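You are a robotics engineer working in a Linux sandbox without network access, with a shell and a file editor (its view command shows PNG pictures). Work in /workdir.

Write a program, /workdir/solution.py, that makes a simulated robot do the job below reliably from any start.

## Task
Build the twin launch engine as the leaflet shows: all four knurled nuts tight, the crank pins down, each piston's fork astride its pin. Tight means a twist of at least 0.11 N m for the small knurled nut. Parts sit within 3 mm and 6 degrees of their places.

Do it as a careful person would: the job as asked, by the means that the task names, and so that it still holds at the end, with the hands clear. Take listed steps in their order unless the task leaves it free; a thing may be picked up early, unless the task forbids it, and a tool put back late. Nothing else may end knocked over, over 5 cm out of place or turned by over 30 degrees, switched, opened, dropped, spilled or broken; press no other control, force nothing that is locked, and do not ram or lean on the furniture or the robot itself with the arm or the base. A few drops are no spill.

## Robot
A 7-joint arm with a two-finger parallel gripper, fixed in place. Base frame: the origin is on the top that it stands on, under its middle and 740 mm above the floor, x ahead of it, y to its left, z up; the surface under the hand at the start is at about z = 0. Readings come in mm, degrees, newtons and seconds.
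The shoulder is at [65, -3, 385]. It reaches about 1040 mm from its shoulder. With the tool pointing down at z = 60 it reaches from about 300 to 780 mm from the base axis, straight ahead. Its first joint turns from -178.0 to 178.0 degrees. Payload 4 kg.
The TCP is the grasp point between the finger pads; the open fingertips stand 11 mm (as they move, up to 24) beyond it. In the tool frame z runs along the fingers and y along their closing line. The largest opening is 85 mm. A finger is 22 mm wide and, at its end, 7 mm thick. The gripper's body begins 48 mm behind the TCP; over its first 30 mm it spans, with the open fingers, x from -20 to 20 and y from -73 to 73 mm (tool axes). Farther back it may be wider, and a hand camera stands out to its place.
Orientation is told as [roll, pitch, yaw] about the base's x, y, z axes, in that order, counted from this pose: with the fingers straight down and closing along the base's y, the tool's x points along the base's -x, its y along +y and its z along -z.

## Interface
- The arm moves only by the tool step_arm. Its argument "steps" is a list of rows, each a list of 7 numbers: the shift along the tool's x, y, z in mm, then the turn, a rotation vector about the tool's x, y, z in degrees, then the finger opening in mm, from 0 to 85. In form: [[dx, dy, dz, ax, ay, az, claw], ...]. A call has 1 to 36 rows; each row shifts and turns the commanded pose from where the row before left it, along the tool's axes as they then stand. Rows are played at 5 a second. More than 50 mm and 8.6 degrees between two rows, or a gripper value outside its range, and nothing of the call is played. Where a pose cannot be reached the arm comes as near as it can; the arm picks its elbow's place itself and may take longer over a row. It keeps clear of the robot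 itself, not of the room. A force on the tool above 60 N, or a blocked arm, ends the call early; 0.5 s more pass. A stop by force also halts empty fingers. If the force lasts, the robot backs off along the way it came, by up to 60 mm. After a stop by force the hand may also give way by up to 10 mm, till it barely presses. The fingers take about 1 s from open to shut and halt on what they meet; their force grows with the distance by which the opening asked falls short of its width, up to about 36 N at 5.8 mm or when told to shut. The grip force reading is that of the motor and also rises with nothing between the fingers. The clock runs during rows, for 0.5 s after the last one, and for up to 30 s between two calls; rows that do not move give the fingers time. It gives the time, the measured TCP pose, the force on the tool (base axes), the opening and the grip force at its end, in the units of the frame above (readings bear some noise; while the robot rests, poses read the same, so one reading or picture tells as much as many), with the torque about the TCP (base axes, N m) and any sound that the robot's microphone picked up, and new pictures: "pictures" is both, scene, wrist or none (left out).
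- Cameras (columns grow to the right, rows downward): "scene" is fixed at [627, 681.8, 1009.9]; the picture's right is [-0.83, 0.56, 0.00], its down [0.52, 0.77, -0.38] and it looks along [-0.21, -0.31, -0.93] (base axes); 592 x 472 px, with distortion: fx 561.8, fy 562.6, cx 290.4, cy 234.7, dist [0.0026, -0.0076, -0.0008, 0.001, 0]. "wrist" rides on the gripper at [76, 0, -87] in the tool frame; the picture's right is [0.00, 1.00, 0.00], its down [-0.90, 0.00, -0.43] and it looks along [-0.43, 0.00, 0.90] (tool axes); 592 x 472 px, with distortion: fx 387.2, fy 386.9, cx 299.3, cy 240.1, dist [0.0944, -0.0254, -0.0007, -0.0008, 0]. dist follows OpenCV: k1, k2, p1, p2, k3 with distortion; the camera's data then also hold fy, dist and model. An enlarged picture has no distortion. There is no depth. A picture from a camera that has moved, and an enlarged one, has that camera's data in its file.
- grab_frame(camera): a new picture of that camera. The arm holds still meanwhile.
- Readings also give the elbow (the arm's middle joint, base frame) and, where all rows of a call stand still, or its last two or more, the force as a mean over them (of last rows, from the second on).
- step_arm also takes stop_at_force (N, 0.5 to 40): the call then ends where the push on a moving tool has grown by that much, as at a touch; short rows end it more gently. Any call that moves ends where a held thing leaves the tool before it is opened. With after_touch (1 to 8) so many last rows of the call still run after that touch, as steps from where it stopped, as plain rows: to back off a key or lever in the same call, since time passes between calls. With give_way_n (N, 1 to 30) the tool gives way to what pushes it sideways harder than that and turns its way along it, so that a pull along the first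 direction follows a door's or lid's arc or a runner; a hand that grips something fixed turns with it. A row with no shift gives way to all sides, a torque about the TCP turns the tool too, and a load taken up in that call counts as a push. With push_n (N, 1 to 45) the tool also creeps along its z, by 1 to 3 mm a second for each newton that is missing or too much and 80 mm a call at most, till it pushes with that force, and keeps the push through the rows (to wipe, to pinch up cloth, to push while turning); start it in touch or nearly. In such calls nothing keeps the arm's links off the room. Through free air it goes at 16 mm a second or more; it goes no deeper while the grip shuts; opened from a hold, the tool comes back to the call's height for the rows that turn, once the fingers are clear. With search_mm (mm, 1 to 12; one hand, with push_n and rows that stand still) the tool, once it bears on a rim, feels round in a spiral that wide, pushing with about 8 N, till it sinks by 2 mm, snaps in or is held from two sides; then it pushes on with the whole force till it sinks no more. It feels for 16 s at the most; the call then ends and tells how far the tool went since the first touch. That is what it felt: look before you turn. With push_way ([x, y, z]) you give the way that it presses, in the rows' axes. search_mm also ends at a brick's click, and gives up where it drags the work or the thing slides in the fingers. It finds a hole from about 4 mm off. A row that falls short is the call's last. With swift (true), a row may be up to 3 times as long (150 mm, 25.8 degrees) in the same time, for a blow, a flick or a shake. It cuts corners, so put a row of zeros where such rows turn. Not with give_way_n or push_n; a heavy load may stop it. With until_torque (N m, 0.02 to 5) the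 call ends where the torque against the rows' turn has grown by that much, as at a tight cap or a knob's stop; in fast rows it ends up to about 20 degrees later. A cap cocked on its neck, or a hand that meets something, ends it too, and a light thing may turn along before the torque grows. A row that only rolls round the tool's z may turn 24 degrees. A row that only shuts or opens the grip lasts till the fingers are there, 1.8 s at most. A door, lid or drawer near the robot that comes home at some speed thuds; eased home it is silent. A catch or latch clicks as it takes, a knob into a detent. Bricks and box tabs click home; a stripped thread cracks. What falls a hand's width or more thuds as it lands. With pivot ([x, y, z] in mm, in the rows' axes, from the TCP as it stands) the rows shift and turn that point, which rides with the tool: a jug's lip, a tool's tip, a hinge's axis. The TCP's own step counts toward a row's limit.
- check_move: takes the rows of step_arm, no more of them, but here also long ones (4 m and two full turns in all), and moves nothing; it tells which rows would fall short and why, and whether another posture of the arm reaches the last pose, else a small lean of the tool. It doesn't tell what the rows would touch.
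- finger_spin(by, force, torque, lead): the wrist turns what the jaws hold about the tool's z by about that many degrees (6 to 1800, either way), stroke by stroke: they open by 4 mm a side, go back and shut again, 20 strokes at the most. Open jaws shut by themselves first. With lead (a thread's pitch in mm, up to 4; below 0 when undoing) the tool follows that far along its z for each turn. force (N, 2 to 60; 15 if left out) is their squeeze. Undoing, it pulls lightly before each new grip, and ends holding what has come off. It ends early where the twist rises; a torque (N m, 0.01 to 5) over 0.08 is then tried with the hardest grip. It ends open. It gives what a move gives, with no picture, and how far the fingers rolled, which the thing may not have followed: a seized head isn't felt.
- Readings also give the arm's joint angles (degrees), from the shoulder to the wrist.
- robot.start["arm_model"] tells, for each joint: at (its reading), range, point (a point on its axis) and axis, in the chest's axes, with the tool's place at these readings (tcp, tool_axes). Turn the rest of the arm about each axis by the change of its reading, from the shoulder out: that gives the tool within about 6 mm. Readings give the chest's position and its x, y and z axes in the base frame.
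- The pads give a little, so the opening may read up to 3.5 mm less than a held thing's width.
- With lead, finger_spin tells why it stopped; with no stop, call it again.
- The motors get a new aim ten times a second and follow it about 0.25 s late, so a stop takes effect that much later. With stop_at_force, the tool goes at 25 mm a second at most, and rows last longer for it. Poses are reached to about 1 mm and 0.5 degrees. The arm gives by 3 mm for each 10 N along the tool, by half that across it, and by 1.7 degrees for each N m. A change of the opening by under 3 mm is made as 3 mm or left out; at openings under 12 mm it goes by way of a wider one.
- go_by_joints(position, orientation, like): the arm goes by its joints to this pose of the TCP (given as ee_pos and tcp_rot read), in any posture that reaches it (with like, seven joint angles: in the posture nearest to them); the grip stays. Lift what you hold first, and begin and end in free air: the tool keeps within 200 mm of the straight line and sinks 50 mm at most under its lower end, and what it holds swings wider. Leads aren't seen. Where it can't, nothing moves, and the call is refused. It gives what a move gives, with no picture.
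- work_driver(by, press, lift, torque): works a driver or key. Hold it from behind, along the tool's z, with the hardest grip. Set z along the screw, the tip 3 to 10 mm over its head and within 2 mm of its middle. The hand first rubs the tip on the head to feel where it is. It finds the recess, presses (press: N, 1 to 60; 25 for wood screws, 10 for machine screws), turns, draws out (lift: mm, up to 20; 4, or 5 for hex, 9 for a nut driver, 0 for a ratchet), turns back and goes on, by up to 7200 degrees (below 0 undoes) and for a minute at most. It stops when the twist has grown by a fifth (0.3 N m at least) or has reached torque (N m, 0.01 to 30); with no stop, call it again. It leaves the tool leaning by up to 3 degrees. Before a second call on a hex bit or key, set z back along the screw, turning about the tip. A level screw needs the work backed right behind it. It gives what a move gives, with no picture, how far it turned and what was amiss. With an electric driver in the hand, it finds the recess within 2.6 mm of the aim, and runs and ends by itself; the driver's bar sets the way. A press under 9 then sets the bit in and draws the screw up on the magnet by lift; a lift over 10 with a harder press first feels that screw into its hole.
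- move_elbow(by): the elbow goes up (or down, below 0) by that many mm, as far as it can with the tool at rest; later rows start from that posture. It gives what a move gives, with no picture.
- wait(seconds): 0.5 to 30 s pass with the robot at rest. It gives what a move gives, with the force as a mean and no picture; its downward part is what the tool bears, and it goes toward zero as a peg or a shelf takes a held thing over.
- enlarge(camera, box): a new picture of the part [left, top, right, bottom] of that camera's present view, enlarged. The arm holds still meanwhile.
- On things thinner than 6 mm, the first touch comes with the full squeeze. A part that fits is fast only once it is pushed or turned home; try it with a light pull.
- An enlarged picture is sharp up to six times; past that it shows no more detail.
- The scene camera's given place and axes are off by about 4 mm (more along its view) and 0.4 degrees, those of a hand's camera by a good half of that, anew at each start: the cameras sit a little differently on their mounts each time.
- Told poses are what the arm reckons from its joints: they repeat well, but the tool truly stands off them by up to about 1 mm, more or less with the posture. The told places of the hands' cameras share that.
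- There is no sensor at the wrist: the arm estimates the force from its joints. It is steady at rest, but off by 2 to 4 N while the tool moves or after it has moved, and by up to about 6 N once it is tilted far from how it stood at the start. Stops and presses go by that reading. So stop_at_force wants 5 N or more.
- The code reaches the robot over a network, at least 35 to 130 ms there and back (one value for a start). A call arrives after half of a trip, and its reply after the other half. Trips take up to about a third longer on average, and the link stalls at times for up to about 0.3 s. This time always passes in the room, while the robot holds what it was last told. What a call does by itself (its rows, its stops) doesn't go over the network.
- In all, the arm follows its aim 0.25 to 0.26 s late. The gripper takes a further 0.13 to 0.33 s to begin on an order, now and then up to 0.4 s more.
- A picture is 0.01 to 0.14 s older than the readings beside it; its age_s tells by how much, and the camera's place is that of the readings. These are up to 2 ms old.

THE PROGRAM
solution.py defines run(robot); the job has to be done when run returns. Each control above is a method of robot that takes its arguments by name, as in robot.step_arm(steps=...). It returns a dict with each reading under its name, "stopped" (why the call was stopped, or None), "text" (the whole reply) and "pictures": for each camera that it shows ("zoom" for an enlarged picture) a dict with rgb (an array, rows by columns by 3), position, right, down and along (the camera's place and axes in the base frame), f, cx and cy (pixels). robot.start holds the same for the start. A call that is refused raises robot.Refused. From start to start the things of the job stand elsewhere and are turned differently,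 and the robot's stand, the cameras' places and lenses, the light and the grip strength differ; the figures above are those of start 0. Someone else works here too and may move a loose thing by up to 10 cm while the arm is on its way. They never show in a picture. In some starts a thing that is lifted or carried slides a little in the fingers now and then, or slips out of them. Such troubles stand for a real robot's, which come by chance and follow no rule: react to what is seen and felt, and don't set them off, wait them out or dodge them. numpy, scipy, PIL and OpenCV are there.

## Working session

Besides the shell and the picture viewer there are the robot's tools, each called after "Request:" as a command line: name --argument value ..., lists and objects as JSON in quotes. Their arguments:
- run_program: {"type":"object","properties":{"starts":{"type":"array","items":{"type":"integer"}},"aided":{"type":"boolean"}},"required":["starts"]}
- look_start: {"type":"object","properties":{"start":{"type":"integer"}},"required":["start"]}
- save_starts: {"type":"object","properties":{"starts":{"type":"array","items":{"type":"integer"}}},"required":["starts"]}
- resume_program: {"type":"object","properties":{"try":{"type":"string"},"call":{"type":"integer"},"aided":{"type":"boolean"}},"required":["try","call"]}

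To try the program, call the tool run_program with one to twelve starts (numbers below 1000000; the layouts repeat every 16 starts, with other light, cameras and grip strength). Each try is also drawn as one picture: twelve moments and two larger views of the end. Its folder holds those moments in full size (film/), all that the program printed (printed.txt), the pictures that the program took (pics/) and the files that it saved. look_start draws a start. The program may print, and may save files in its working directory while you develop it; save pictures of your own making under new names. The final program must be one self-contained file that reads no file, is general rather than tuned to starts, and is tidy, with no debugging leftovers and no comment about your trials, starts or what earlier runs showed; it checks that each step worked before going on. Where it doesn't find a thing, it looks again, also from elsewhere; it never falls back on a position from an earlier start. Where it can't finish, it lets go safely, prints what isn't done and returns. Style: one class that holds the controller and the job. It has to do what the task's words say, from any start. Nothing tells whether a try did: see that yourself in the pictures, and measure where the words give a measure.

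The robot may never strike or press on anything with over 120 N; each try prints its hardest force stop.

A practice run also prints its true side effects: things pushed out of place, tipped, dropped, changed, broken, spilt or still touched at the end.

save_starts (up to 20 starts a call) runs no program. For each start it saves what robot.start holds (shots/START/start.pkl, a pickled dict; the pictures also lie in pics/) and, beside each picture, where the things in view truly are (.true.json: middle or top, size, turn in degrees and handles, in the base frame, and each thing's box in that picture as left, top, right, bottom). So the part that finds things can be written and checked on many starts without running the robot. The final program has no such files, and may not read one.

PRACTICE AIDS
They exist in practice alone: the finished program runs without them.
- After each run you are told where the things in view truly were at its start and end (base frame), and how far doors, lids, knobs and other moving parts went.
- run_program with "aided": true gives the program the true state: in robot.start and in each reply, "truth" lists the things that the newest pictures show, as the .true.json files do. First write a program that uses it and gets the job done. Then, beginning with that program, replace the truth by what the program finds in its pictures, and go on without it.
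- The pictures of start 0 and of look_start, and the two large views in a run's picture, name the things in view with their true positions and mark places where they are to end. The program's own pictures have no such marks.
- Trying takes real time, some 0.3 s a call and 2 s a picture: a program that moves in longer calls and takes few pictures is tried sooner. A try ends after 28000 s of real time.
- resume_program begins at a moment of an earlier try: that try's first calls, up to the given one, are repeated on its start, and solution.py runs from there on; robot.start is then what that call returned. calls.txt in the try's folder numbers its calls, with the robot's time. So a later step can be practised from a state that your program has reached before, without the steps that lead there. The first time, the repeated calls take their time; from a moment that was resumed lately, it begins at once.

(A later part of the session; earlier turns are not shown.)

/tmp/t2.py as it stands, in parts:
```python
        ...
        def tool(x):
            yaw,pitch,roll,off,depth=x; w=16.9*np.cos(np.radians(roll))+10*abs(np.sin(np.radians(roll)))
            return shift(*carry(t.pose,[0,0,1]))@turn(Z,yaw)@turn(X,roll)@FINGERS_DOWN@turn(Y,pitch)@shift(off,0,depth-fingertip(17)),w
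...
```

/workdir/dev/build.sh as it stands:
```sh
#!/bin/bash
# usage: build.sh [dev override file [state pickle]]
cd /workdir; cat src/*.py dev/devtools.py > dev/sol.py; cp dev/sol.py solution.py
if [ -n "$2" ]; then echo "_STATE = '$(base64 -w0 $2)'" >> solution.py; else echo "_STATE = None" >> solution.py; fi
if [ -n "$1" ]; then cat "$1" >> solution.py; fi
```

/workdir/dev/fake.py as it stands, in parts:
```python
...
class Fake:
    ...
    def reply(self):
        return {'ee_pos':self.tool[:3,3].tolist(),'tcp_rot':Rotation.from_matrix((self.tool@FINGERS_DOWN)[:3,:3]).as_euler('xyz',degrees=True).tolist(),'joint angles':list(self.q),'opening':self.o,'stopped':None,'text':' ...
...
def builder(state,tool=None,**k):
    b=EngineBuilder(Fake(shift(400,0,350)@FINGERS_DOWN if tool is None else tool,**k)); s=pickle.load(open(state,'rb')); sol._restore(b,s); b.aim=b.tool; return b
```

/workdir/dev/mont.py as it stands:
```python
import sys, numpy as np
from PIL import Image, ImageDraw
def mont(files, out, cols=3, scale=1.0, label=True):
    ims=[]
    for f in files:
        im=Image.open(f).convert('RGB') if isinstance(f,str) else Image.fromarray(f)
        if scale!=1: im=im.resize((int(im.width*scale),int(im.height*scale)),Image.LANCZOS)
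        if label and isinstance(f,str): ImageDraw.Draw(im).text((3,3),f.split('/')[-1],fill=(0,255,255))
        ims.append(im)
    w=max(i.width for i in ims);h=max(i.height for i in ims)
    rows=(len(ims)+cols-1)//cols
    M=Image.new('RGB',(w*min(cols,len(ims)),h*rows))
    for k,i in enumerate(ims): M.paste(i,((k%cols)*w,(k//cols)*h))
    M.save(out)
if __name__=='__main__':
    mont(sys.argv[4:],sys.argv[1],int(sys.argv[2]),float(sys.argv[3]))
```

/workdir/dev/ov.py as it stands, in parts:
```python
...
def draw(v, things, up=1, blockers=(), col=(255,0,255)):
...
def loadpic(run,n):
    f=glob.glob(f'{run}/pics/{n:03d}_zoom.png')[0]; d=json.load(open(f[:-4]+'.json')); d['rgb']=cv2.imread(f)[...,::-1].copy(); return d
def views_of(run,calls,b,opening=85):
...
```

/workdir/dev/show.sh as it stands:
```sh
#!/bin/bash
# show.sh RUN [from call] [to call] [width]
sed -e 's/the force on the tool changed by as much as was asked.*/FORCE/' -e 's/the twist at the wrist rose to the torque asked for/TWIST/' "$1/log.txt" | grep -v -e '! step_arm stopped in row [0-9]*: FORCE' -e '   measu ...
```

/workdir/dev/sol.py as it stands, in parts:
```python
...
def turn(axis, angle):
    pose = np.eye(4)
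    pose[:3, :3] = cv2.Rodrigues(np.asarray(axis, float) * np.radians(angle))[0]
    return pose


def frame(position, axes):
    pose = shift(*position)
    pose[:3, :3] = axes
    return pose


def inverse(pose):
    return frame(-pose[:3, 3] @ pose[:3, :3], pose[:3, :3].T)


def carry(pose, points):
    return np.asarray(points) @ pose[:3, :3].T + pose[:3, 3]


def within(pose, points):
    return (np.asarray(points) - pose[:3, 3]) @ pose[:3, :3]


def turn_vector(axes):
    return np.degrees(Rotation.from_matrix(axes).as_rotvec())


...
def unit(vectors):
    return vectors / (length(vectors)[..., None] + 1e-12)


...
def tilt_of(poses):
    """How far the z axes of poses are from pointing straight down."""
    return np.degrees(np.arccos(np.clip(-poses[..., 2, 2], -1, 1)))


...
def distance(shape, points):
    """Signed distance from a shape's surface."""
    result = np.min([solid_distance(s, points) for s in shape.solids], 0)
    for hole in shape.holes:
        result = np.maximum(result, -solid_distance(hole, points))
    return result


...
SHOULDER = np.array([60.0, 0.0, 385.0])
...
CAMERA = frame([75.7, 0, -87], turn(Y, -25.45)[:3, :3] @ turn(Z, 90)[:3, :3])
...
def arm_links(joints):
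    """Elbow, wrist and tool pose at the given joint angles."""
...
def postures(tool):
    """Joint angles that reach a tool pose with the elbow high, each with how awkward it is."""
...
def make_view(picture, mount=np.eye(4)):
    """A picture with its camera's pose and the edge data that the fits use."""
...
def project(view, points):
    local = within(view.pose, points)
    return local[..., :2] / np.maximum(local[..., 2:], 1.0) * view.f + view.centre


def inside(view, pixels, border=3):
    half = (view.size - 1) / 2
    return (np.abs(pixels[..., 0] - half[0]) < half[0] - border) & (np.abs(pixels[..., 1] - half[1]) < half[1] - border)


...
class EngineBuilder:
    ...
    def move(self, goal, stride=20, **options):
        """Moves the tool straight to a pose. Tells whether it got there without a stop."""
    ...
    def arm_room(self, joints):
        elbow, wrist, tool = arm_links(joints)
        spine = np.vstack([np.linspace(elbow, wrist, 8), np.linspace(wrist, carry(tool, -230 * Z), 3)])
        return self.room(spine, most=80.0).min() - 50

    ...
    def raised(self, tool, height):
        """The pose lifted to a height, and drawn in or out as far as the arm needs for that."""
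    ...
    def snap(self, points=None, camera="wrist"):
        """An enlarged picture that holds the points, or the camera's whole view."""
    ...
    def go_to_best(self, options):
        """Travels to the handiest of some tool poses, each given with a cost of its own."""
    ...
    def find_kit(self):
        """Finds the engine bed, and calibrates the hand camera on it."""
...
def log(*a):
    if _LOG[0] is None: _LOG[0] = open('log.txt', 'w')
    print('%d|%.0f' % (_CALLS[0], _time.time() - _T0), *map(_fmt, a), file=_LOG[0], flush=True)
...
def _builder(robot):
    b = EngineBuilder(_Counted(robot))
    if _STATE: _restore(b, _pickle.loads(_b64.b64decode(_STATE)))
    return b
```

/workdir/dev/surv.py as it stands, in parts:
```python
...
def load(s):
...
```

View /workdir/runs/039_start52/film.png

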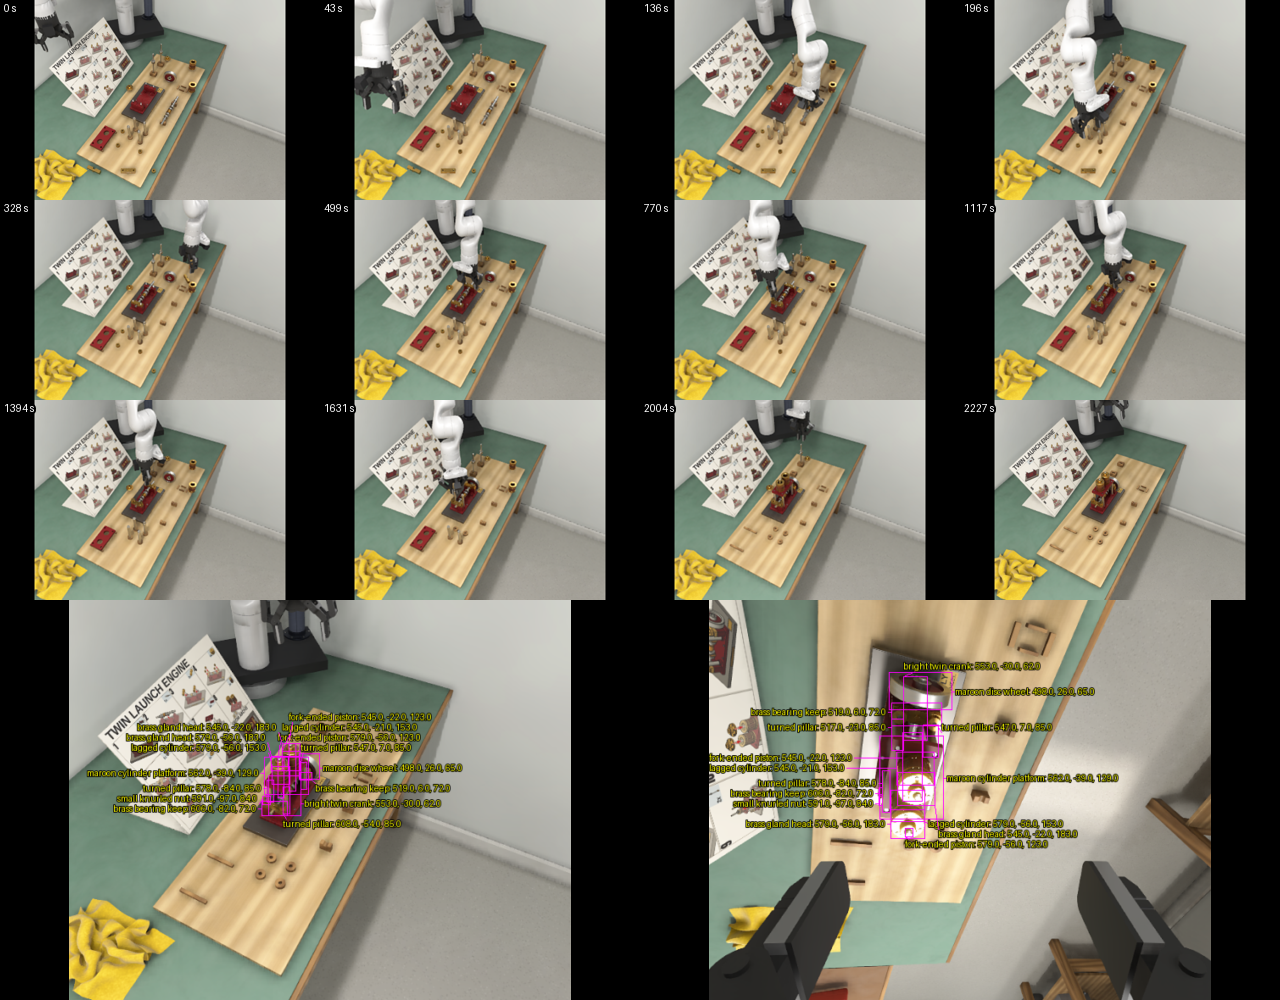

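```bash
cd /workdir/dev; export OMP_NUM_THREADS=1 OPENBLAS_NUM_THREADS=1; cat ov.py; ls ../runs/039_start52/film ../runs/039_start52/pics | head -24; ls ../shots; ls ../shots/4 ../shots/4/pics
```

```text
import sys, json, glob, pickle; sys.path.insert(0,'/workdir/dev')
from mont import mont
from sol import *
np.set_printoptions(precision=2, suppress=True, linewidth=200)
def thing(kind,pose): return Record(kind=kind,shape=SHAPES[kind],pose=pose)
def draw(v, things, up=1, blockers=(), col=(255,0,255)):
    im=cv2.resize(v.rgb,None,fx=up,fy=up,interpolation=cv2.INTER_CUBIC)
    for t in things:
        p,w,s=outline(t.shape,within(t.pose,v.pose[:3,3])); p=carry(t.pose,p[0][s[0]])
        p=p[within(v.pose,p)[:,2]>5]
        if len(blockers): p=p[~blocked(v,p,[b for b in blockers if b is not t])]
        q=project(v,p); q=q[inside(v,q,0)]
        q=np.round((q+.5)*up-.5).astype(int); im[q[:,1],q[:,0]]=col
    return im
def crop(v,im,point,half,up=1):
    c=(project(v,np.asarray(point,float))+.5)*up; return cv2.getRectSubPix(im,(2*half,2*half),tuple(map(float,c)))
def loadpic(run,n):
    f=glob.glob(f'{run}/pics/{n:03d}_zoom.png')[0]; d=json.load(open(f[:-4]+'.json')); d['rgb']=cv2.imread(f)[...,::-1].copy(); return d
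def views_of(run,calls,b,opening=85):
    import re
    P=sorted(int(re.search(r'(\d+)_zoom',f).group(1)) for f in glob.glob(run+'/pics/*_zoom.png'))
    E=[int(l.split()[0]) for l in open(run+'/calls.txt') if 'enlarge' in l]; E=E[len(E)-len(P):]; out=[]
    for c in calls:
        if c in E:
            v=make_view(loadpic(run,P[E.index(c)]),b.mount); v.tool=v.told@inverse(CAMERA); v.blockers=[Record(kind='hand',shape=hand_shape(round(opening)),pose=v.tool)]; out.append(v)
    return out
../runs/039_start52/film:
00_0s.png
01_43s.png
02_136s.png
03_196s.png
04_328s.png
05_499s.png
06_770s.png
07_1117s.png
08_1394s.png
09_1631s.png
10_2004s.png
11_2227s.png

../runs/039_start52/pics:
000_scene.json
000_scene.png
000_wrist.json
000_wrist.png
002_zoom.json
002_zoom.png
006_zoom.json
006_zoom.png
010_zoom.json
0
1
10
11
12
13
14
15
2
3
4
5
6
7
8
9
../shots/4:
pics
start.pkl

../shots/4/pics:
000_scene.json
000_scene.png
000_scene.true.json
000_wrist.json
000_wrist.png
000_wrist.true.json
```

```bash
cd /workdir/dev; export OMP_NUM_THREADS=1 OPENBLAS_NUM_THREADS=1; cat > t_wall.py <<'E'
from ov import *
run='../runs/039_start52'
s=pickle.load(open(run+'/state_0183.pkl','rb')); kit=s['kit']
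d=json.load(open(run+'/pics/002_zoom.json')); d['rgb']=cv2.imread(run+'/pics/002_zoom.png')[...,::-1].copy()
v=make_view(d); im=cv2.resize(v.rgb,None,fx=2,fy=2,interpolation=cv2.INTER_CUBIC)
def line(a,b,c):
    p=carry(kit,np.linspace(a,b,60)); q=project(v,p); q=(q[inside(v,q,0)]+.5)*2-.5
    for x in q: cv2.circle(im,tuple(int(k) for k in x),1,c,-1)
for x,c in ((670,(255,0,0)),(620,(0,0,255))):
    line((x,-1500,-740),(x,555,-740),c); line((x,-222,0),(x,555,0),c)
line((-600,555,0),(670,555,0),(255,0,0)); line((-600,-222,0),(670,-222,0),(255,0,255))
cv2.imwrite('/workdir/pics/w52.png',im[...,::-1]); print(im.shape, within(kit,v.pose[:3,3]))
E
python t_wall.py
```

```text
(952, 1184, 3) [-600.19 -378.28  872.94]
```

View /workdir/pics/w52.png

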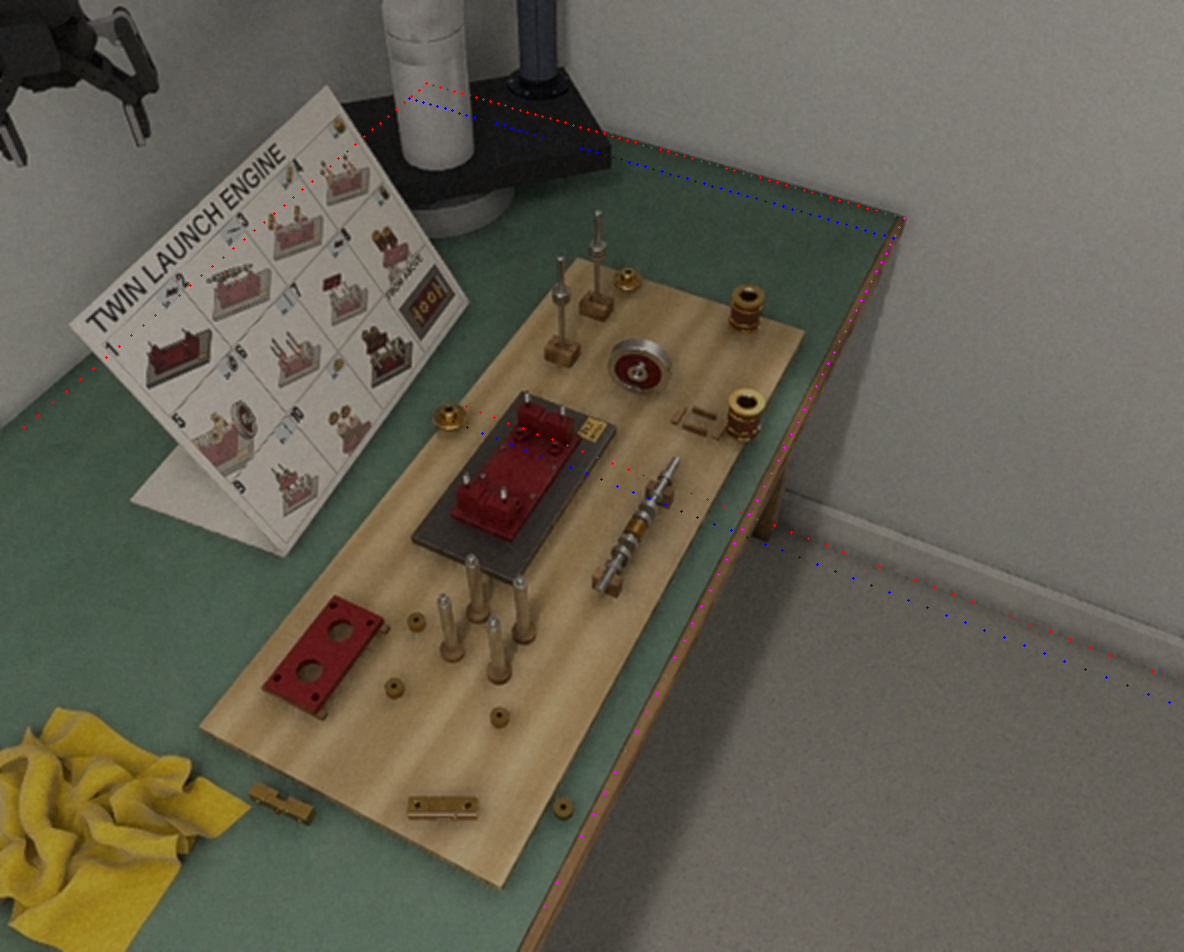

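```bash
cd /workdir; cat > dev/ex_wall.py <<'E'


def run(robot):
    b = _builder(robot)
    b.move(b.raised(b.aim, 400))
    b.find_kit()
    n = 0
    for eye, target in (((100, -60, 520), (670, 0, 450)), ((100, -60, 560), (670, 300, 600)), ((50, -100, 560), (200, 555, 500))):
        eye, target = carry(b.kit, eye), carry(b.kit, target)
        along = unit(target - eye); opts = []
        for roll in range(0, 360, 30):
            right = unit(np.cross(along, Z))
            cam = frame(eye, np.array([right, np.cross(along, right), along]).T) @ turn(Z, roll)
            opts.append((min(roll, 360 - roll) / 300, cam @ inverse(CAMERA)))
        ok = b.go_to_best(opts)
        v = b.snap(); log(ok, within(b.kit, v.pose[:3, 3]))
        _pickle.dump((vars(v)['rgb'], v.pose, v.f, v.centre, b.kit), open('wall%d.pkl' % n, 'wb')); n += 1
E
dev/build.sh dev/ex_wall.py
```

```text
(no output)
```

Request:
run_program --starts '[52]'

```text
start 52: the program ran to its end; ended at 42 s after 26 calls; force stops 0; side effects: none; picture: runs/040_start52/film.png
truly, at the start (base frame, mm): bright twin crank middle [660.0, 61.0, 30.0], turned 135.0 degrees; brass bearing keep middle [883.0, -195.0, 18.0], turned -18.0 degrees; brass bearing keep middle [832.0, -324.0, 8.0], turned -41.0 degrees; maroon disc wheel middle [466.0, 131.0, 48.0], turned 147.0 degrees; turned pillar middle [771.0, -116.0, 61.0], turned 135.0 degrees; turned pillar middle [736.0, -152.0, 61.0], turned 135.0 degrees; turned pillar middle [738.0, -83.0, 61.0], turned 135.0 degrees; turned pillar middle [703.0, -119.0, 61.0], turned 135.0 degrees; maroon cylinder platform middle [707.0, -264.0, 24.0], turned 135.0 degrees; lagged cylinder middle [565.0, 216.0, 38.0], turned -135.0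 degrees; fork-ended piston middle [389.0, 64.0, 87.0], turned 135.0 degrees; brass gland head middle [449.0, -85.0, 23.0], turned -55.0 degrees; lagged cylinder middle [406.0, 288.0, 38.0], turned -91.0 degrees; fork-ended piston middle [325.0, 127.0, 87.0], turned 135.0 degrees; brass gland head middle [288.0, 181.0, 23.0], turned 46.0 degrees; small knurled nut middle [760.0, -211.0, 18.0], turned 7.0 degrees
truly, at the end (base frame, mm): bright twin crank middle [660.0, 61.0, 30.0], turned 135.0 degrees; brass bearing keep middle [883.0, -195.0, 18.0], turned -18.0 degrees; brass bearing keep middle [832.0, -324.0, 8.0], turned -41.0 degrees; maroon disc wheel middle [466.0, 131.0, 48.0], turned 147.0 degrees; turned pillar middle [771.0, -116.0, 61.0], turned 135.0 degrees; turned pillar middle [736.0, -152.0, 61.0], turned 135.0 degrees; turned pillar middle [738.0, -83.0, 61.0], turned 135.0 degrees; turned pillar middle [703.0, -119.0, 61.0], turned 135.0 degrees; maroon cylinder platform middle [707.0, -264.0, 24.0], turned 135.0 degrees; lagged cylinder middle [565.0, 216.0, 38.0], turned -135.0 degrees; fork-ended piston middle [389.0, 64.0, 87.0], turned 135.0 degrees; brass gland head middle [449.0, -85.0, 23.0], turned -55.0 degrees; lagged cylinder middle [406.0, 288.0, 38.0], turned -91.0 degrees; fork-ended piston middle [325.0, 127.0, 87.0], turned 135.0 degrees; brass gland head middle [288.0, 181.0, 23.0], turned 46.0 degrees; small knurled nut middle [760.0, -211.0, 18.0], turned 7.0 degrees
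```

```bash
cd /workdir/dev; cat ../runs/040_start52/log.txt; cat > t_wall2.py <<'E'
from ov import *
ims=[]
for n in range(3):
    rgb,pose,f,c,kit=pickle.load(open('../runs/040_start52/wall%d.pkl'%n,'rb'))
    v=Record(rgb=rgb,pose=pose,f=f,centre=c); im=rgb.copy()
    for p,col in (((670,19,586),(255,0,0)),((670,30,272),(255,0,0)),((670,-29,504),(0,0,255)),((670,34,198),(0,0,255))):
        q=project(v,carry(kit,np.array(p,float))); cv2.circle(im,(int(q[0]),int(q[1])),4,col,1)
    ims.append(im)
cv2.imwrite('/workdir/pics/w52b.png',np.hstack(ims)[...,::-1])
E
python t_wall2.py
```

```text
21|17 kit 0.46 [560.9 -38.4 -0.04] [-0.14 -0.90 -2.62] [0.37 -0.01 0.01]
24|21 True [98.2 -60.9 521.2]
25|22 False [98.2 -60.9 521.2]
26|22 False [98.3 -61.0 521.1]
```

View /workdir/pics/w52b.png

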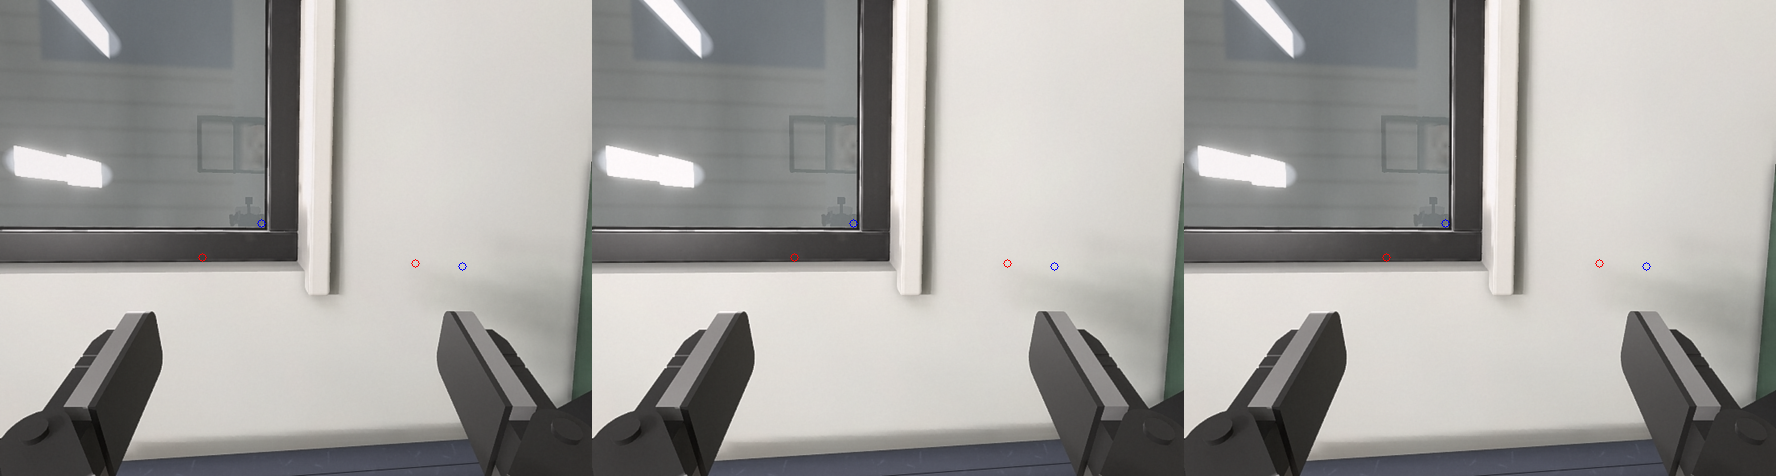

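```bash
cd /workdir/dev; export OMP_NUM_THREADS=1 OPENBLAS_NUM_THREADS=1; cat > t_lean.py <<'E'
from fake import *
rgb,pose,f,c,kit=pickle.load(open('../runs/040_start52/wall0.pkl','rb'))
def ray(px):
    return within(kit,pose[:3,3]), kit[:3,:3].T@pose[:3,:3]@np.r_[(np.array(px)-c)/f,1]
for px,x in (((300,262),670),((307,293),615),((329,293),615),((339,293),670),((304,10),615),((335,10),615)):
    o,d=ray(px); print(px,(o+d*(x-o[0])/d[0]).round())
run='../runs/039_start60'
f=run+'/state_0470.pkl'
s=pickle.load(open(f,'rb')); b=builder(f,s['aim'],joints=s['joints'],opening=s['opening'])
v=views_of(run,[483],b)[0]; print('tool',within(b.kit,v.tool[:3,3]).round(),tilt_of(v.tool),'shoulder',within(b.kit,SHOULDER).round())
for cost,q in postures(v.tool)[:4]:
    e,w,t=arm_links(q)
    print(round(cost,2),q.round(), 'elbow',within(b.kit,e).round(),'wrist',within(b.kit,w).round(), 'room',b.arm_room(q))
    spine=np.vstack([np.linspace(e,w,8),np.linspace(w,carry(t,-230*Z),3)])
    for x in b.things:
        d=distance(x.shape,within(x.pose,spine))
        if d.min()<100: print('  ',x.kind,d.round())
E
python t_lean.py
```

```text
(300, 262) [670.  26. 448.]
(307, 293) [615.  59. 445.]
(329, 293) [615.  60. 415.]
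(339, 293) [670.  73. 389.]
(304, 10) [ 615. -296.  454.]
(335, 10) [ 615. -298.  415.]
tool [-135.   93.   50.] 59.95768659499316 shoulder [283. 277. 385.]
1.07 [-44.  81.   0. 137.  35. -90.  29.] elbow [-133.  273.  452.] wrist [ 62. 275. 205.] room 26.475245629741238
   leaflet [234. 204. 177. 153. 134. 115.  96.  76.  76.  85.  93.]
1.56 [ -29.   83.   16.  137.   33. -102.   13.] elbow [-119.  165.  438.] wrist [ 62. 275. 205.] room 26.475245629740982
   leaflet [294. 262. 231. 200. 169. 138. 107.  76.  76.  85.  93.]
1.56 [-59.  83. -16. 137.  34. -79.  46.] elbow [-122.  380.  437.] wrist [ 62. 275. 205.] room 26.475245629741607
   leaflet [186. 155. 127. 105.  92.  87.  82.  76.  76.  85.  93.]
2.03 [ -16.   89.   30.  137.   28. -112.   -5.] elbow [-84.  71. 395.] wrist [ 62. 275. 205.] room 26.475245629740726
   leaflet [349. 310. 271. 232. 193. 154. 115.  76.  76.  85.  93.]
```

```bash
cd /workdir/dev; export OMP_NUM_THREADS=1 OPENBLAS_NUM_THREADS=1; grep -n "def find_leaflet" -A22 ../src/35_search.py; cat > t_leaf.py <<'E'
from fake import *
ims=[]
for run in ('039_start60','039_start50','039_start56','039_start58'):
    run='../runs/'+run; f=sorted(glob.glob(run+'/state_*'))[0]; b=builder(f)
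    v=make_view(loadpic(run,2)); L=[x for x in b.things if x.kind=='leaflet']
    ims.append(draw(v,L,1)); print(within(b.kit,L[0].pose[:3,3]).round(),turn_vector(b.kit[:3,:3].T@L[0].pose[:3,:3]).round())
cv2.imwrite('/workdir/pics/leaf.png',np.vstack([np.hstack(ims[:2]),np.hstack(ims[2:])])[...,::-1])
E
python t_leaf.py
```

```text
17:def find_leaflet(views, kit):
18-    """The leaflet's pose: the one with paper just inside its border and the green mat outside."""
19-    borders = [carry(LEAFLET_SLOPE, np.vstack([grid(spread(200, 25), [-gap], [0]),
20-                                               grid([-213 - gap, 213 + gap], np.arange(10, 200, 20), [0])]))
21-               for gap in (8, -8)]
22-    best = np.array([0, 220, 0])
23-    for reach, step in (((180, 90, 36), (9, 6, 2)), ((10, 8, 3), (2, 2, 0.5))):
24-        trials = best + grid(*[np.arange(-r, r + 0.1, s) for r, s in zip(reach, step)])
25-        axes = Rotation.from_euler("z", trials[:, 2:], degrees=True).as_matrix().transpose(0, 2, 1)
26-        outer, inner = (carry(kit, border @ axes + trials[:, None] * (1, 1, 0)) for border in borders)
27-        score = 0
28-        for view in views:
29-            (outside, shown), (paper, also) = colours_at(view, outer), colours_at(view, inner)
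30-            contrast = np.log(paper / outside)
31-            greener = np.minimum(contrast[..., 0] - contrast[..., 1], contrast[..., 0] / 2)
32-            score += (np.clip(greener / 0.1, -1, 1) * (shown & also)).sum(1)
33-        best = trials[score >= score.max() - 1].mean(0)
34-    return kit @ shift(*best[:2], 0) @ turn(Z, best[2])
35-
36-
37-def wood_colour(views, kit):
38-    points = carry(kit, grid(np.arange(-350, 351, 10), np.arange(-180, -60, 10), [BOARD_TOP]))
39-    return np.median(np.vstack([colours[shown] for colours, shown in (colours_at(v, points) for v in views)]), 0)
[-36. 231.   0.] [-0. -0.  1.]
[ 81. 186.   0.] [-0.  0. -9.]
[-71. 210.   0.] [-0. -0. 10.]
[-68. 225.   0.] [-0.  0. -9.]
```

View /workdir/pics/leaf.png

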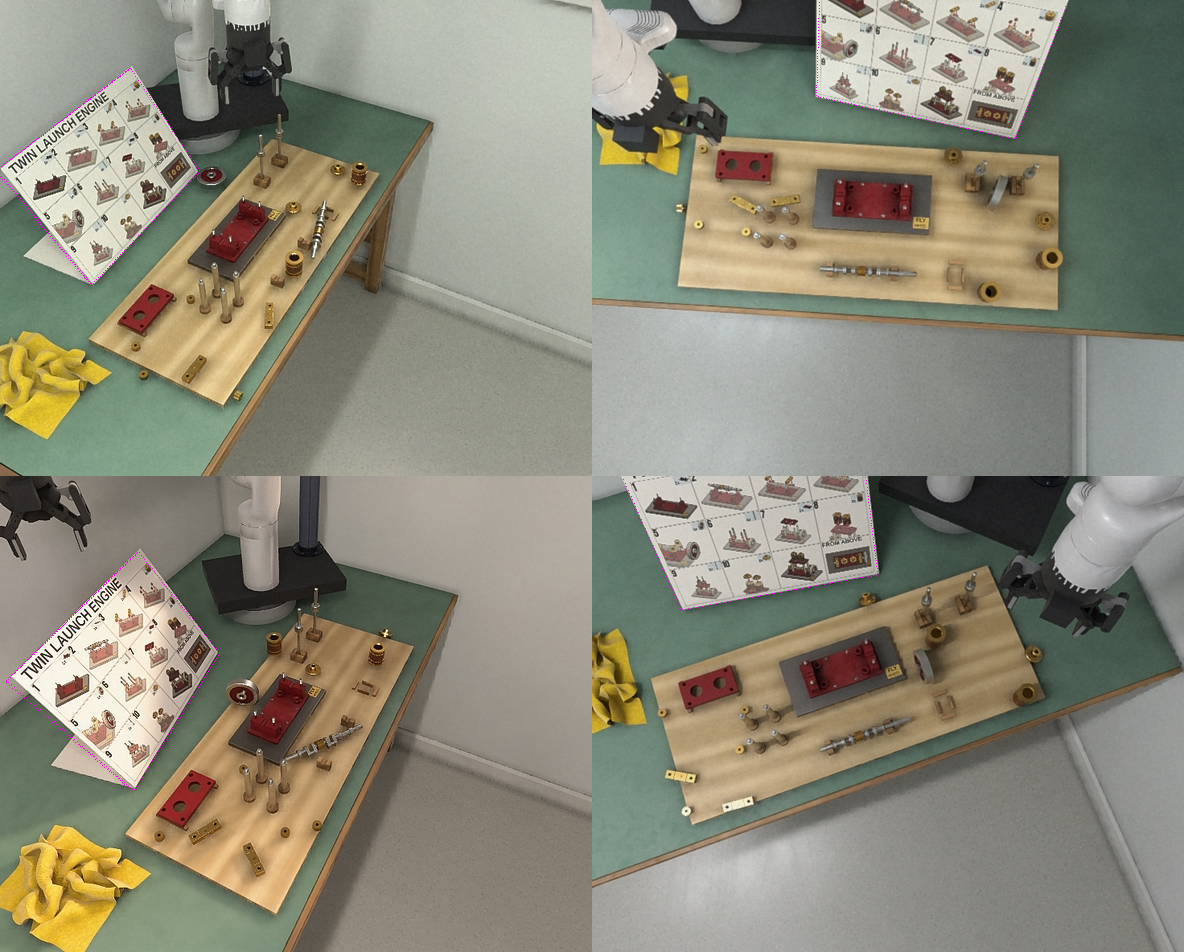

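```bash
cd /workdir; cat > dev/ex_q.py <<'E'


def run(robot):
    b = _builder(robot)
    e, w, t = arm_links(b.joints)
    log(b.joints, 'elbow', within(b.kit, e), 'told', within(b.kit, np.array(b.reply['elbow'])), 'wrist', within(b.kit, w), 'tool', within(b.kit, t[:3, 3]), b.arm_room(b.joints))
    log(b.reply['text'])
E
dev/build.sh dev/ex_q.py runs/039_start60/state_0470.pkl
```

```text
(no output)
```

Request:
resume_program --try "039_start60" --call 482

```text
start 60: the program ran to its end; ended at 1078 s after 3 calls; force stops 0; side effects: none; picture: runs/041_start60/film.png
truly, at the start (base frame, mm): bright twin crank middle [489.0, 177.0, 25.0], turned 153.0 degrees; brass bearing keep middle [767.0, -165.0, 18.0], turned 43.0 degrees; brass bearing keep middle [686.0, 3.0, 18.0], turned 71.0 degrees; maroon disc wheel middle [222.0, -15.0, 11.0], turned -110.0 degrees; turned pillar middle [665.0, -81.0, 61.0], turned 135.0 degrees; turned pillar middle [630.0, -117.0, 61.0], turned 135.0 degrees; turned pillar middle [632.0, -48.0, 61.0], turned 135.0 degrees; turned pillar middle [597.0, -83.0, 61.0], turned 135.0 degrees; maroon cylinder platform middle [601.0, -229.0, 24.0], turned 135.0 degrees; lagged cylinder middle [588.0, 86.0, 38.0], turned 63.0 degrees; fork-ended piston middle [283.0, 99.0, 87.0], turned 135.0 degrees; brass gland head middle [396.0, 144.0, 23.0], turned -44.0 degrees; lagged cylinder middle [347.0, 327.0, 38.0], turned 70.0 degrees; fork-ended piston middle [219.0, 163.0, 87.0], turned 135.0 degrees; brass gland head middle [294.0, 293.0, 23.0], turned -148.0 degrees; small knurled nut middle [745.0, -258.0, 6.0], turned 169.0 degrees
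truly, at the end (base frame, mm): bright twin crank middle [447.0, 7.0, 62.0], turned 135.0 degrees; brass bearing keep middle [413.0, 41.0, 72.0], turned 135.0 degrees; brass bearing keep middle [500.0, -47.0, 72.0], turned 135.0 degrees; maroon disc wheel middle [222.0, -15.0, 11.0], turned -110.0 degrees; turned pillar middle [665.0, -81.0, 61.0], turned 135.0 degrees; turned pillar middle [630.0, -117.0, 61.0], turned 135.0 degrees; turned pillar middle [632.0, -48.0, 61.0], turned 135.0 degrees; turned pillar middle [597.0, -83.0, 61.0], turned 135.0 degrees; maroon cylinder platform middle [601.0, -229.0, 24.0], turned 135.0 degrees; lagged cylinder middle [588.0, 86.0, 38.0], turned 63.0 degrees; fork-ended piston middle [283.0, 99.0, 87.0], turned 135.0 degrees; brass gland head middle [396.0, 144.0, 23.0], turned -44.0 degrees; lagged cylinder middle [347.0, 328.0, 38.0], turned 70.0 degrees; fork-ended piston middle [219.0, 163.0, 87.0], turned 135.0 degrees; brass gland head middle [294.0, 293.0, 23.0], turned -148.0 degrees; small knurled nut middle [427.0, 55.0, 84.0], turned -2.0 degrees
```

```bash
cd /workdir; cat runs/041_start60/log.txt; ls runs/041_start60/pics runs/041_start60/film
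```

```text
473|546 [-43.4 80.8 1.10 137.3 35.5 -91.0 28.2] elbow [-132.4 266.1 452.2] told [-131.9 271.3 451.7] wrist [61.6 275.4 204.9] tool [-135.6 93.7 50.3] 25.82
473|546 time: 1078.2
ee_pos: [486.7, -163.9, 50.0]
tcp_rot: [8.2, 59.6, -172.7]
ft_force: [-1.1, 3.5, -0.1]
mean force: [-0.98, 3.67, 0.04]
ft_torque: [-0.16, -0.19, -0.32]
opening: 29.2
finger_force: 0.0
joint angles: [-43.4, 80.8, 1.1, 137.3, 35.5, -91.0, 28.2]
elbow: [357.9, -288.8, 451.8]
chest position: [-0.1, 0.1, 384.8]
chest axes: [[1.0, 0.0, 0.0], [0.0, 1.0, 0.0], [0.0, 0.0, 1.0]]
runs/041_start60/film:
00_0s.png
01_42s.png
02_94s.png
03_152s.png
04_198s.png
05_253s.png
06_335s.png
07_418s.png
08_545s.png
09_684s.png
10_933s.png
11_1078s.png

runs/041_start60/pics:
530_wrist.json
530_wrist.png
531_scene.json
531_scene.png
```

```bash
cd /workdir; python -c "
import cv2,numpy as np
a=cv2.imread('runs/041_start60/pics/531_scene.png'); cv2.imwrite('pics/l60.png',cv2.resize(a[0:330,0:400],None,fx=3,fy=3,interpolation=cv2.INTER_CUBIC))"
```

```text
(no output)
```

View /workdir/pics/l60.png

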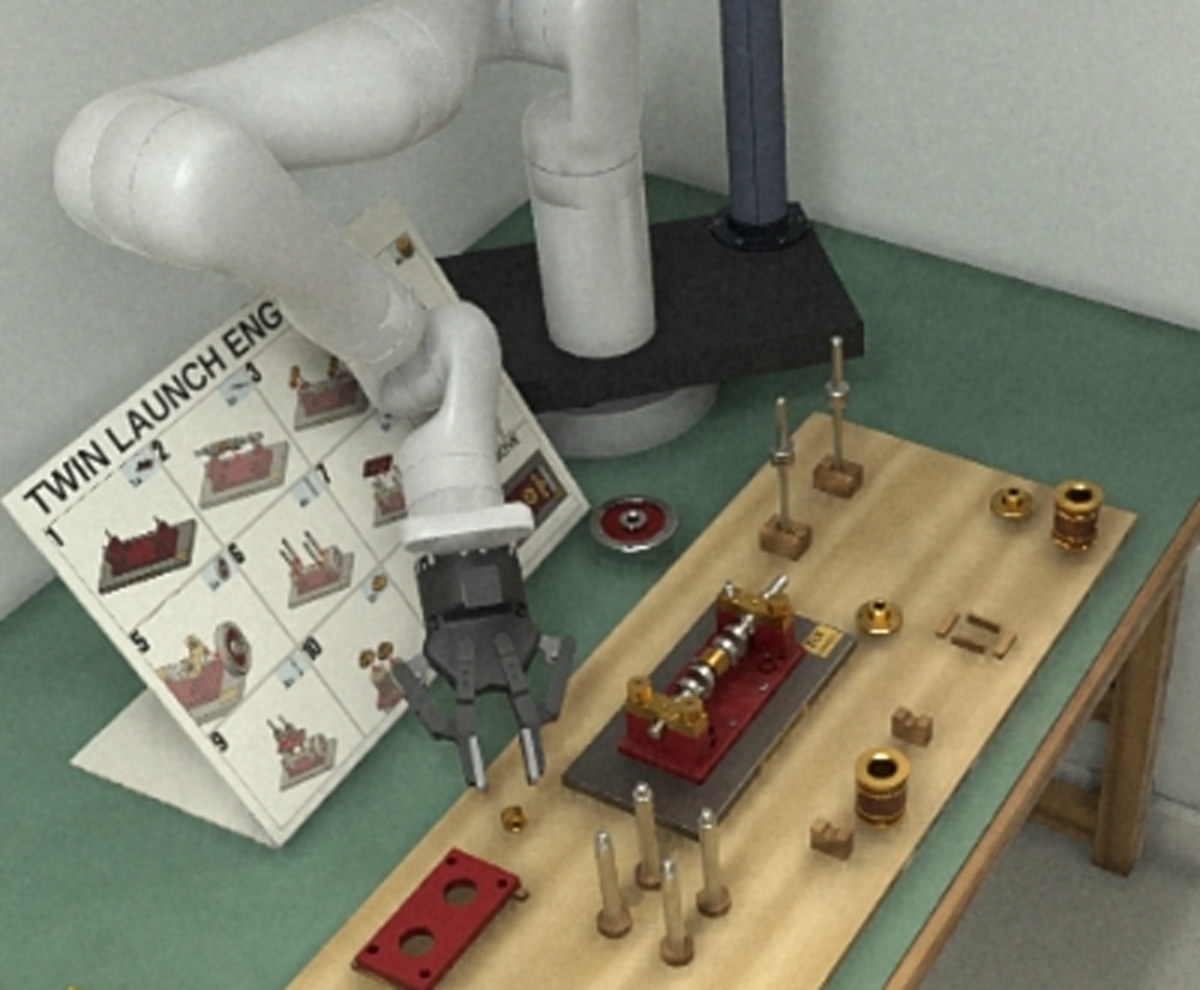

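```bash
cd /workdir
grep -B22 misplaced runs/039_start56/log.txt | cut -c1-140 | head -24; grep -B22 misplaced runs/039_start58/log.txt | cut -c1-140 | sed -n 15,24p; dev/show.sh runs/039_start49 60 260 150 | head -60
```

```text
987|1465   home head 1.21 [0.44 -0.34 -1.21] (0.00 -1.40 7.90)
992|1471   guide 0.38 1226.43 [0.13 -0.54 0.00]
992|1471   sits 0.52 0.91 [-0.22 -0.01 0.51] 0.56 0.09 0.52 0.52 401.96
1002|1484   sits 0.53 0.84 [0.30 0.29 0.64] 0.77 0.66 0.53 0.53 105.55
1002|1484   sits 0.63 0.92 [-0.43 0.55 0.25] 0.74 0.56 0.63 0.63 149.18
1002|1484   sits 0.49 0.70 [0.31 0.53 0.46] 0.77 0.56 0.49 0.50 169.68
1002|1484   sits 0.57 0.81 [0.28 0.40 0.39] 0.62 0.34 0.57 0.57 173.85
1002|1485   sits 0.29 0.25 [-0.39 0.60 1.44] 1.79 1.44 0.29 0.29 215.16
1002|1485   sits 0.25 0.15 [-1.65 0.62 0.67] 1.68 1.28 0.25 0.26 198.78
1002|1485   sits 0.57 0.99 [0.17 1.06 0.07] 1.08 0.61 0.57 0.57 1216.27
1002|1486   sits 0.18 0.03 [0.22 0.48 0.36] 0.64 1.87 0.18 0.18 642.31
1002|1486   sits 0.45 0.75 [-0.37 0.64 -0.37] 0.83 0.26 0.45 0.45 1167.30
1002|1486   sits 0.38 0.42 [-0.24 1.25 0.05] 1.34 0.51 0.38 0.37 1462.68
1002|1486   sits 0.38 0.49 [-0.27 1.39 -0.50] 1.59 0.23 0.38 0.38 1217.77
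1002|1487   sits 0.47 0.93 [-0.48 0.47 1.07] 1.23 3.21 0.47 0.48 321.00
1002|1487   sits 0.50 0.79 [0.57 0.33 0.89] 1.10 4.85 0.50 0.50 535.26
1002|1487   sits 0.48 0.85 [0.26 1.53 0.33] 1.62 0.25 0.48 0.48 1259.72
1002|1487   sits 0.55 0.98 [0.01 0.68 0.33] 0.76 0.45 0.55 0.55 169.42
1002|1488   sits 0.59 0.97 [0.39 0.64 0.65] 0.99 0.76 0.59 0.59 214.22
1002|1488   sits 0.50 0.96 [0.49 0.50 1.08] 1.29 1.27 0.50 0.50 256.40
1002|1488   sits 0.55 0.97 [-0.20 0.45 0.56] 0.75 0.93 0.55 0.55 155.30
1002|1488   sits 0.47 0.86 [-0.10 1.58 0.04] 1.58 0.28 0.47 0.47 1188.46
1002|1488 misplaced (crank)
1028|1691   sits 0.55 0.93 [0.21 0.20 1.41] 1.45 3.26 0.55 0.56 276.55
1028|1691   sits 0.50 0.78 [0.48 0.26 0.10] 0.53 3.98 0.50 0.51 484.28
1028|1691   sits 0.64 0.93 [0.46 0.20 0.65] 0.82 0.50 0.64 0.64 163.27
1028|1691   sits 0.60 0.97 [0.43 0.07 0.58] 0.73 0.21 0.60 0.61 212.25
1028|1691   sits 0.57 0.89 [0.38 0.04 0.43] 0.58 0.37 0.57 0.57 258.14
1028|1692   sits 0.51 0.92 [1.54 0.59 0.09] 1.67 0.21 0.51 0.51 1270.96
1028|1692   sits 0.57 0.97 [0.46 0.31 0.37] 0.67 2.50 0.57 0.57 151.09
1028|1692   sits 0.48 0.92 [1.36 0.59 0.10] 1.54 0.38 0.48 0.48 1222.53
1028|1692 misplaced (piston)
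63   pre 0.50 0.96 [0.16 0.83 0.00]
65   closed 19.80 19.80 27.90
68   hand 19.80 0.52 0.91 (0 0 0) [0.04 0.71 -0.26] [-0.27 -0.37 -0.07]
73   hand 19.80 0.61 0.81 (0 0 0) [0.10 0.03 -0.11] [-0.29 0.09 0.02]
74   guide 0.59 824.44 [1.26 -0.34 -0.00]
77   hand 19.80 0.62 0.81 (0 0 0) [-0.01 -0.00 0.02] [-0.26 -0.00 0.01]
78   guide 0.57 797.88 [1.25 -0.37 -0.00]
82   stop [0.27 -0.15 -0.54] (2.90 0.70 0.00)
82   home crank 0.55 [0.27 -0.15 -0.54] (2.90 0.70 0.00)
87   guide 0.50 922.20 [0.91 -0.42 0.00]
87   sits 0.55 0.69 [0.08 -0.14 0.30] 0.34 3.42 0.55 0.55 744.28
94   crank 0.53 -0.36 -3.24
99   pre 0.52 0.66 [0.51 1.28 0.00]
101   closed 19.80 19.80 27.60
111   crank 0.52 0.14 -9.38
116   pre 0.50 0.71 [0.37 1.22 0.00]
118   closed 19.50 19.80 28.00
129   crank 0.53 0.39 -10.04
134   pre 0.51 0.73 [0.36 1.26 0.00]
136   closed 19.80 19.80 27.60
147   crank 0.53 0.44 -10.20
152   pre 0.47 0.68 [0.42 0.95 0.00]
154   closed 19.50 19.80 27.70
165   crank 0.53 0.36 -10.26
170   pre 0.49 0.71 [0.53 1.23 0.00]
172   closed 19.50 19.80 27.80
183   crank 0.52 -0.30 -9.70
188   pre 0.52 0.72 [0.15 1.17 0.00]
190   closed 19.50 19.80 27.80
194 TROUBLE the crank could not be set with its pins down
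194 == seat crank [0.00 0.00 66.0]
201   crank 0.51 0.42 -9.94
206   pre 0.51 0.71 [0.53 1.23 0.00]
208   closed 19.50 19.80 27.60
219   crank 0.51 -0.14 -2.92
219 == seat keep [-62.0 0.00 71.8]
228 inspect keep 2 [-264.8 -74.9 17.57] 0.00 0.60 0.97 (2.63 1.37)
228 plan (2.64 True 57.70 69.70 0.00)
232   pre 0.60 0.60 [0.77 0.47 0.00]
234   closed 57.90 57.70 27.60
237   hand 57.90 0.67 0.64 (0 0 0) [-0.21 0.62 -0.89] [0.04 2.00 -0.13]
242   hand 57.90 0.68 0.73 (0 0 0) [-0.02 0.05 0.02] [-0.16 0.17 -0.13]
243   guide 0.58 922.02 [1.08 -0.53 -0.00]
246   hand 57.90 0.67 0.69 (0 0 0) [0.08 -0.02 -0.15] [0.03 -0.15 0.00]
247   guide 0.57 830.78 [1.26 -0.76 -0.00]
251   stop [0.06 -0.42 -0.54] (-0.80 -0.90 1.70)
251   home keep 0.54 [0.06 -0.42 -0.54] (-0.80 -0.90 1.70)
256   guide 0.53 946.31 [0.99 -0.40 -0.00]
256   sits 0.55 0.37 [-0.22 0.14 0.63] 0.67 2.92 0.55 0.55 349.96
256 == seat keep [62.0 0.00 71.8]
```

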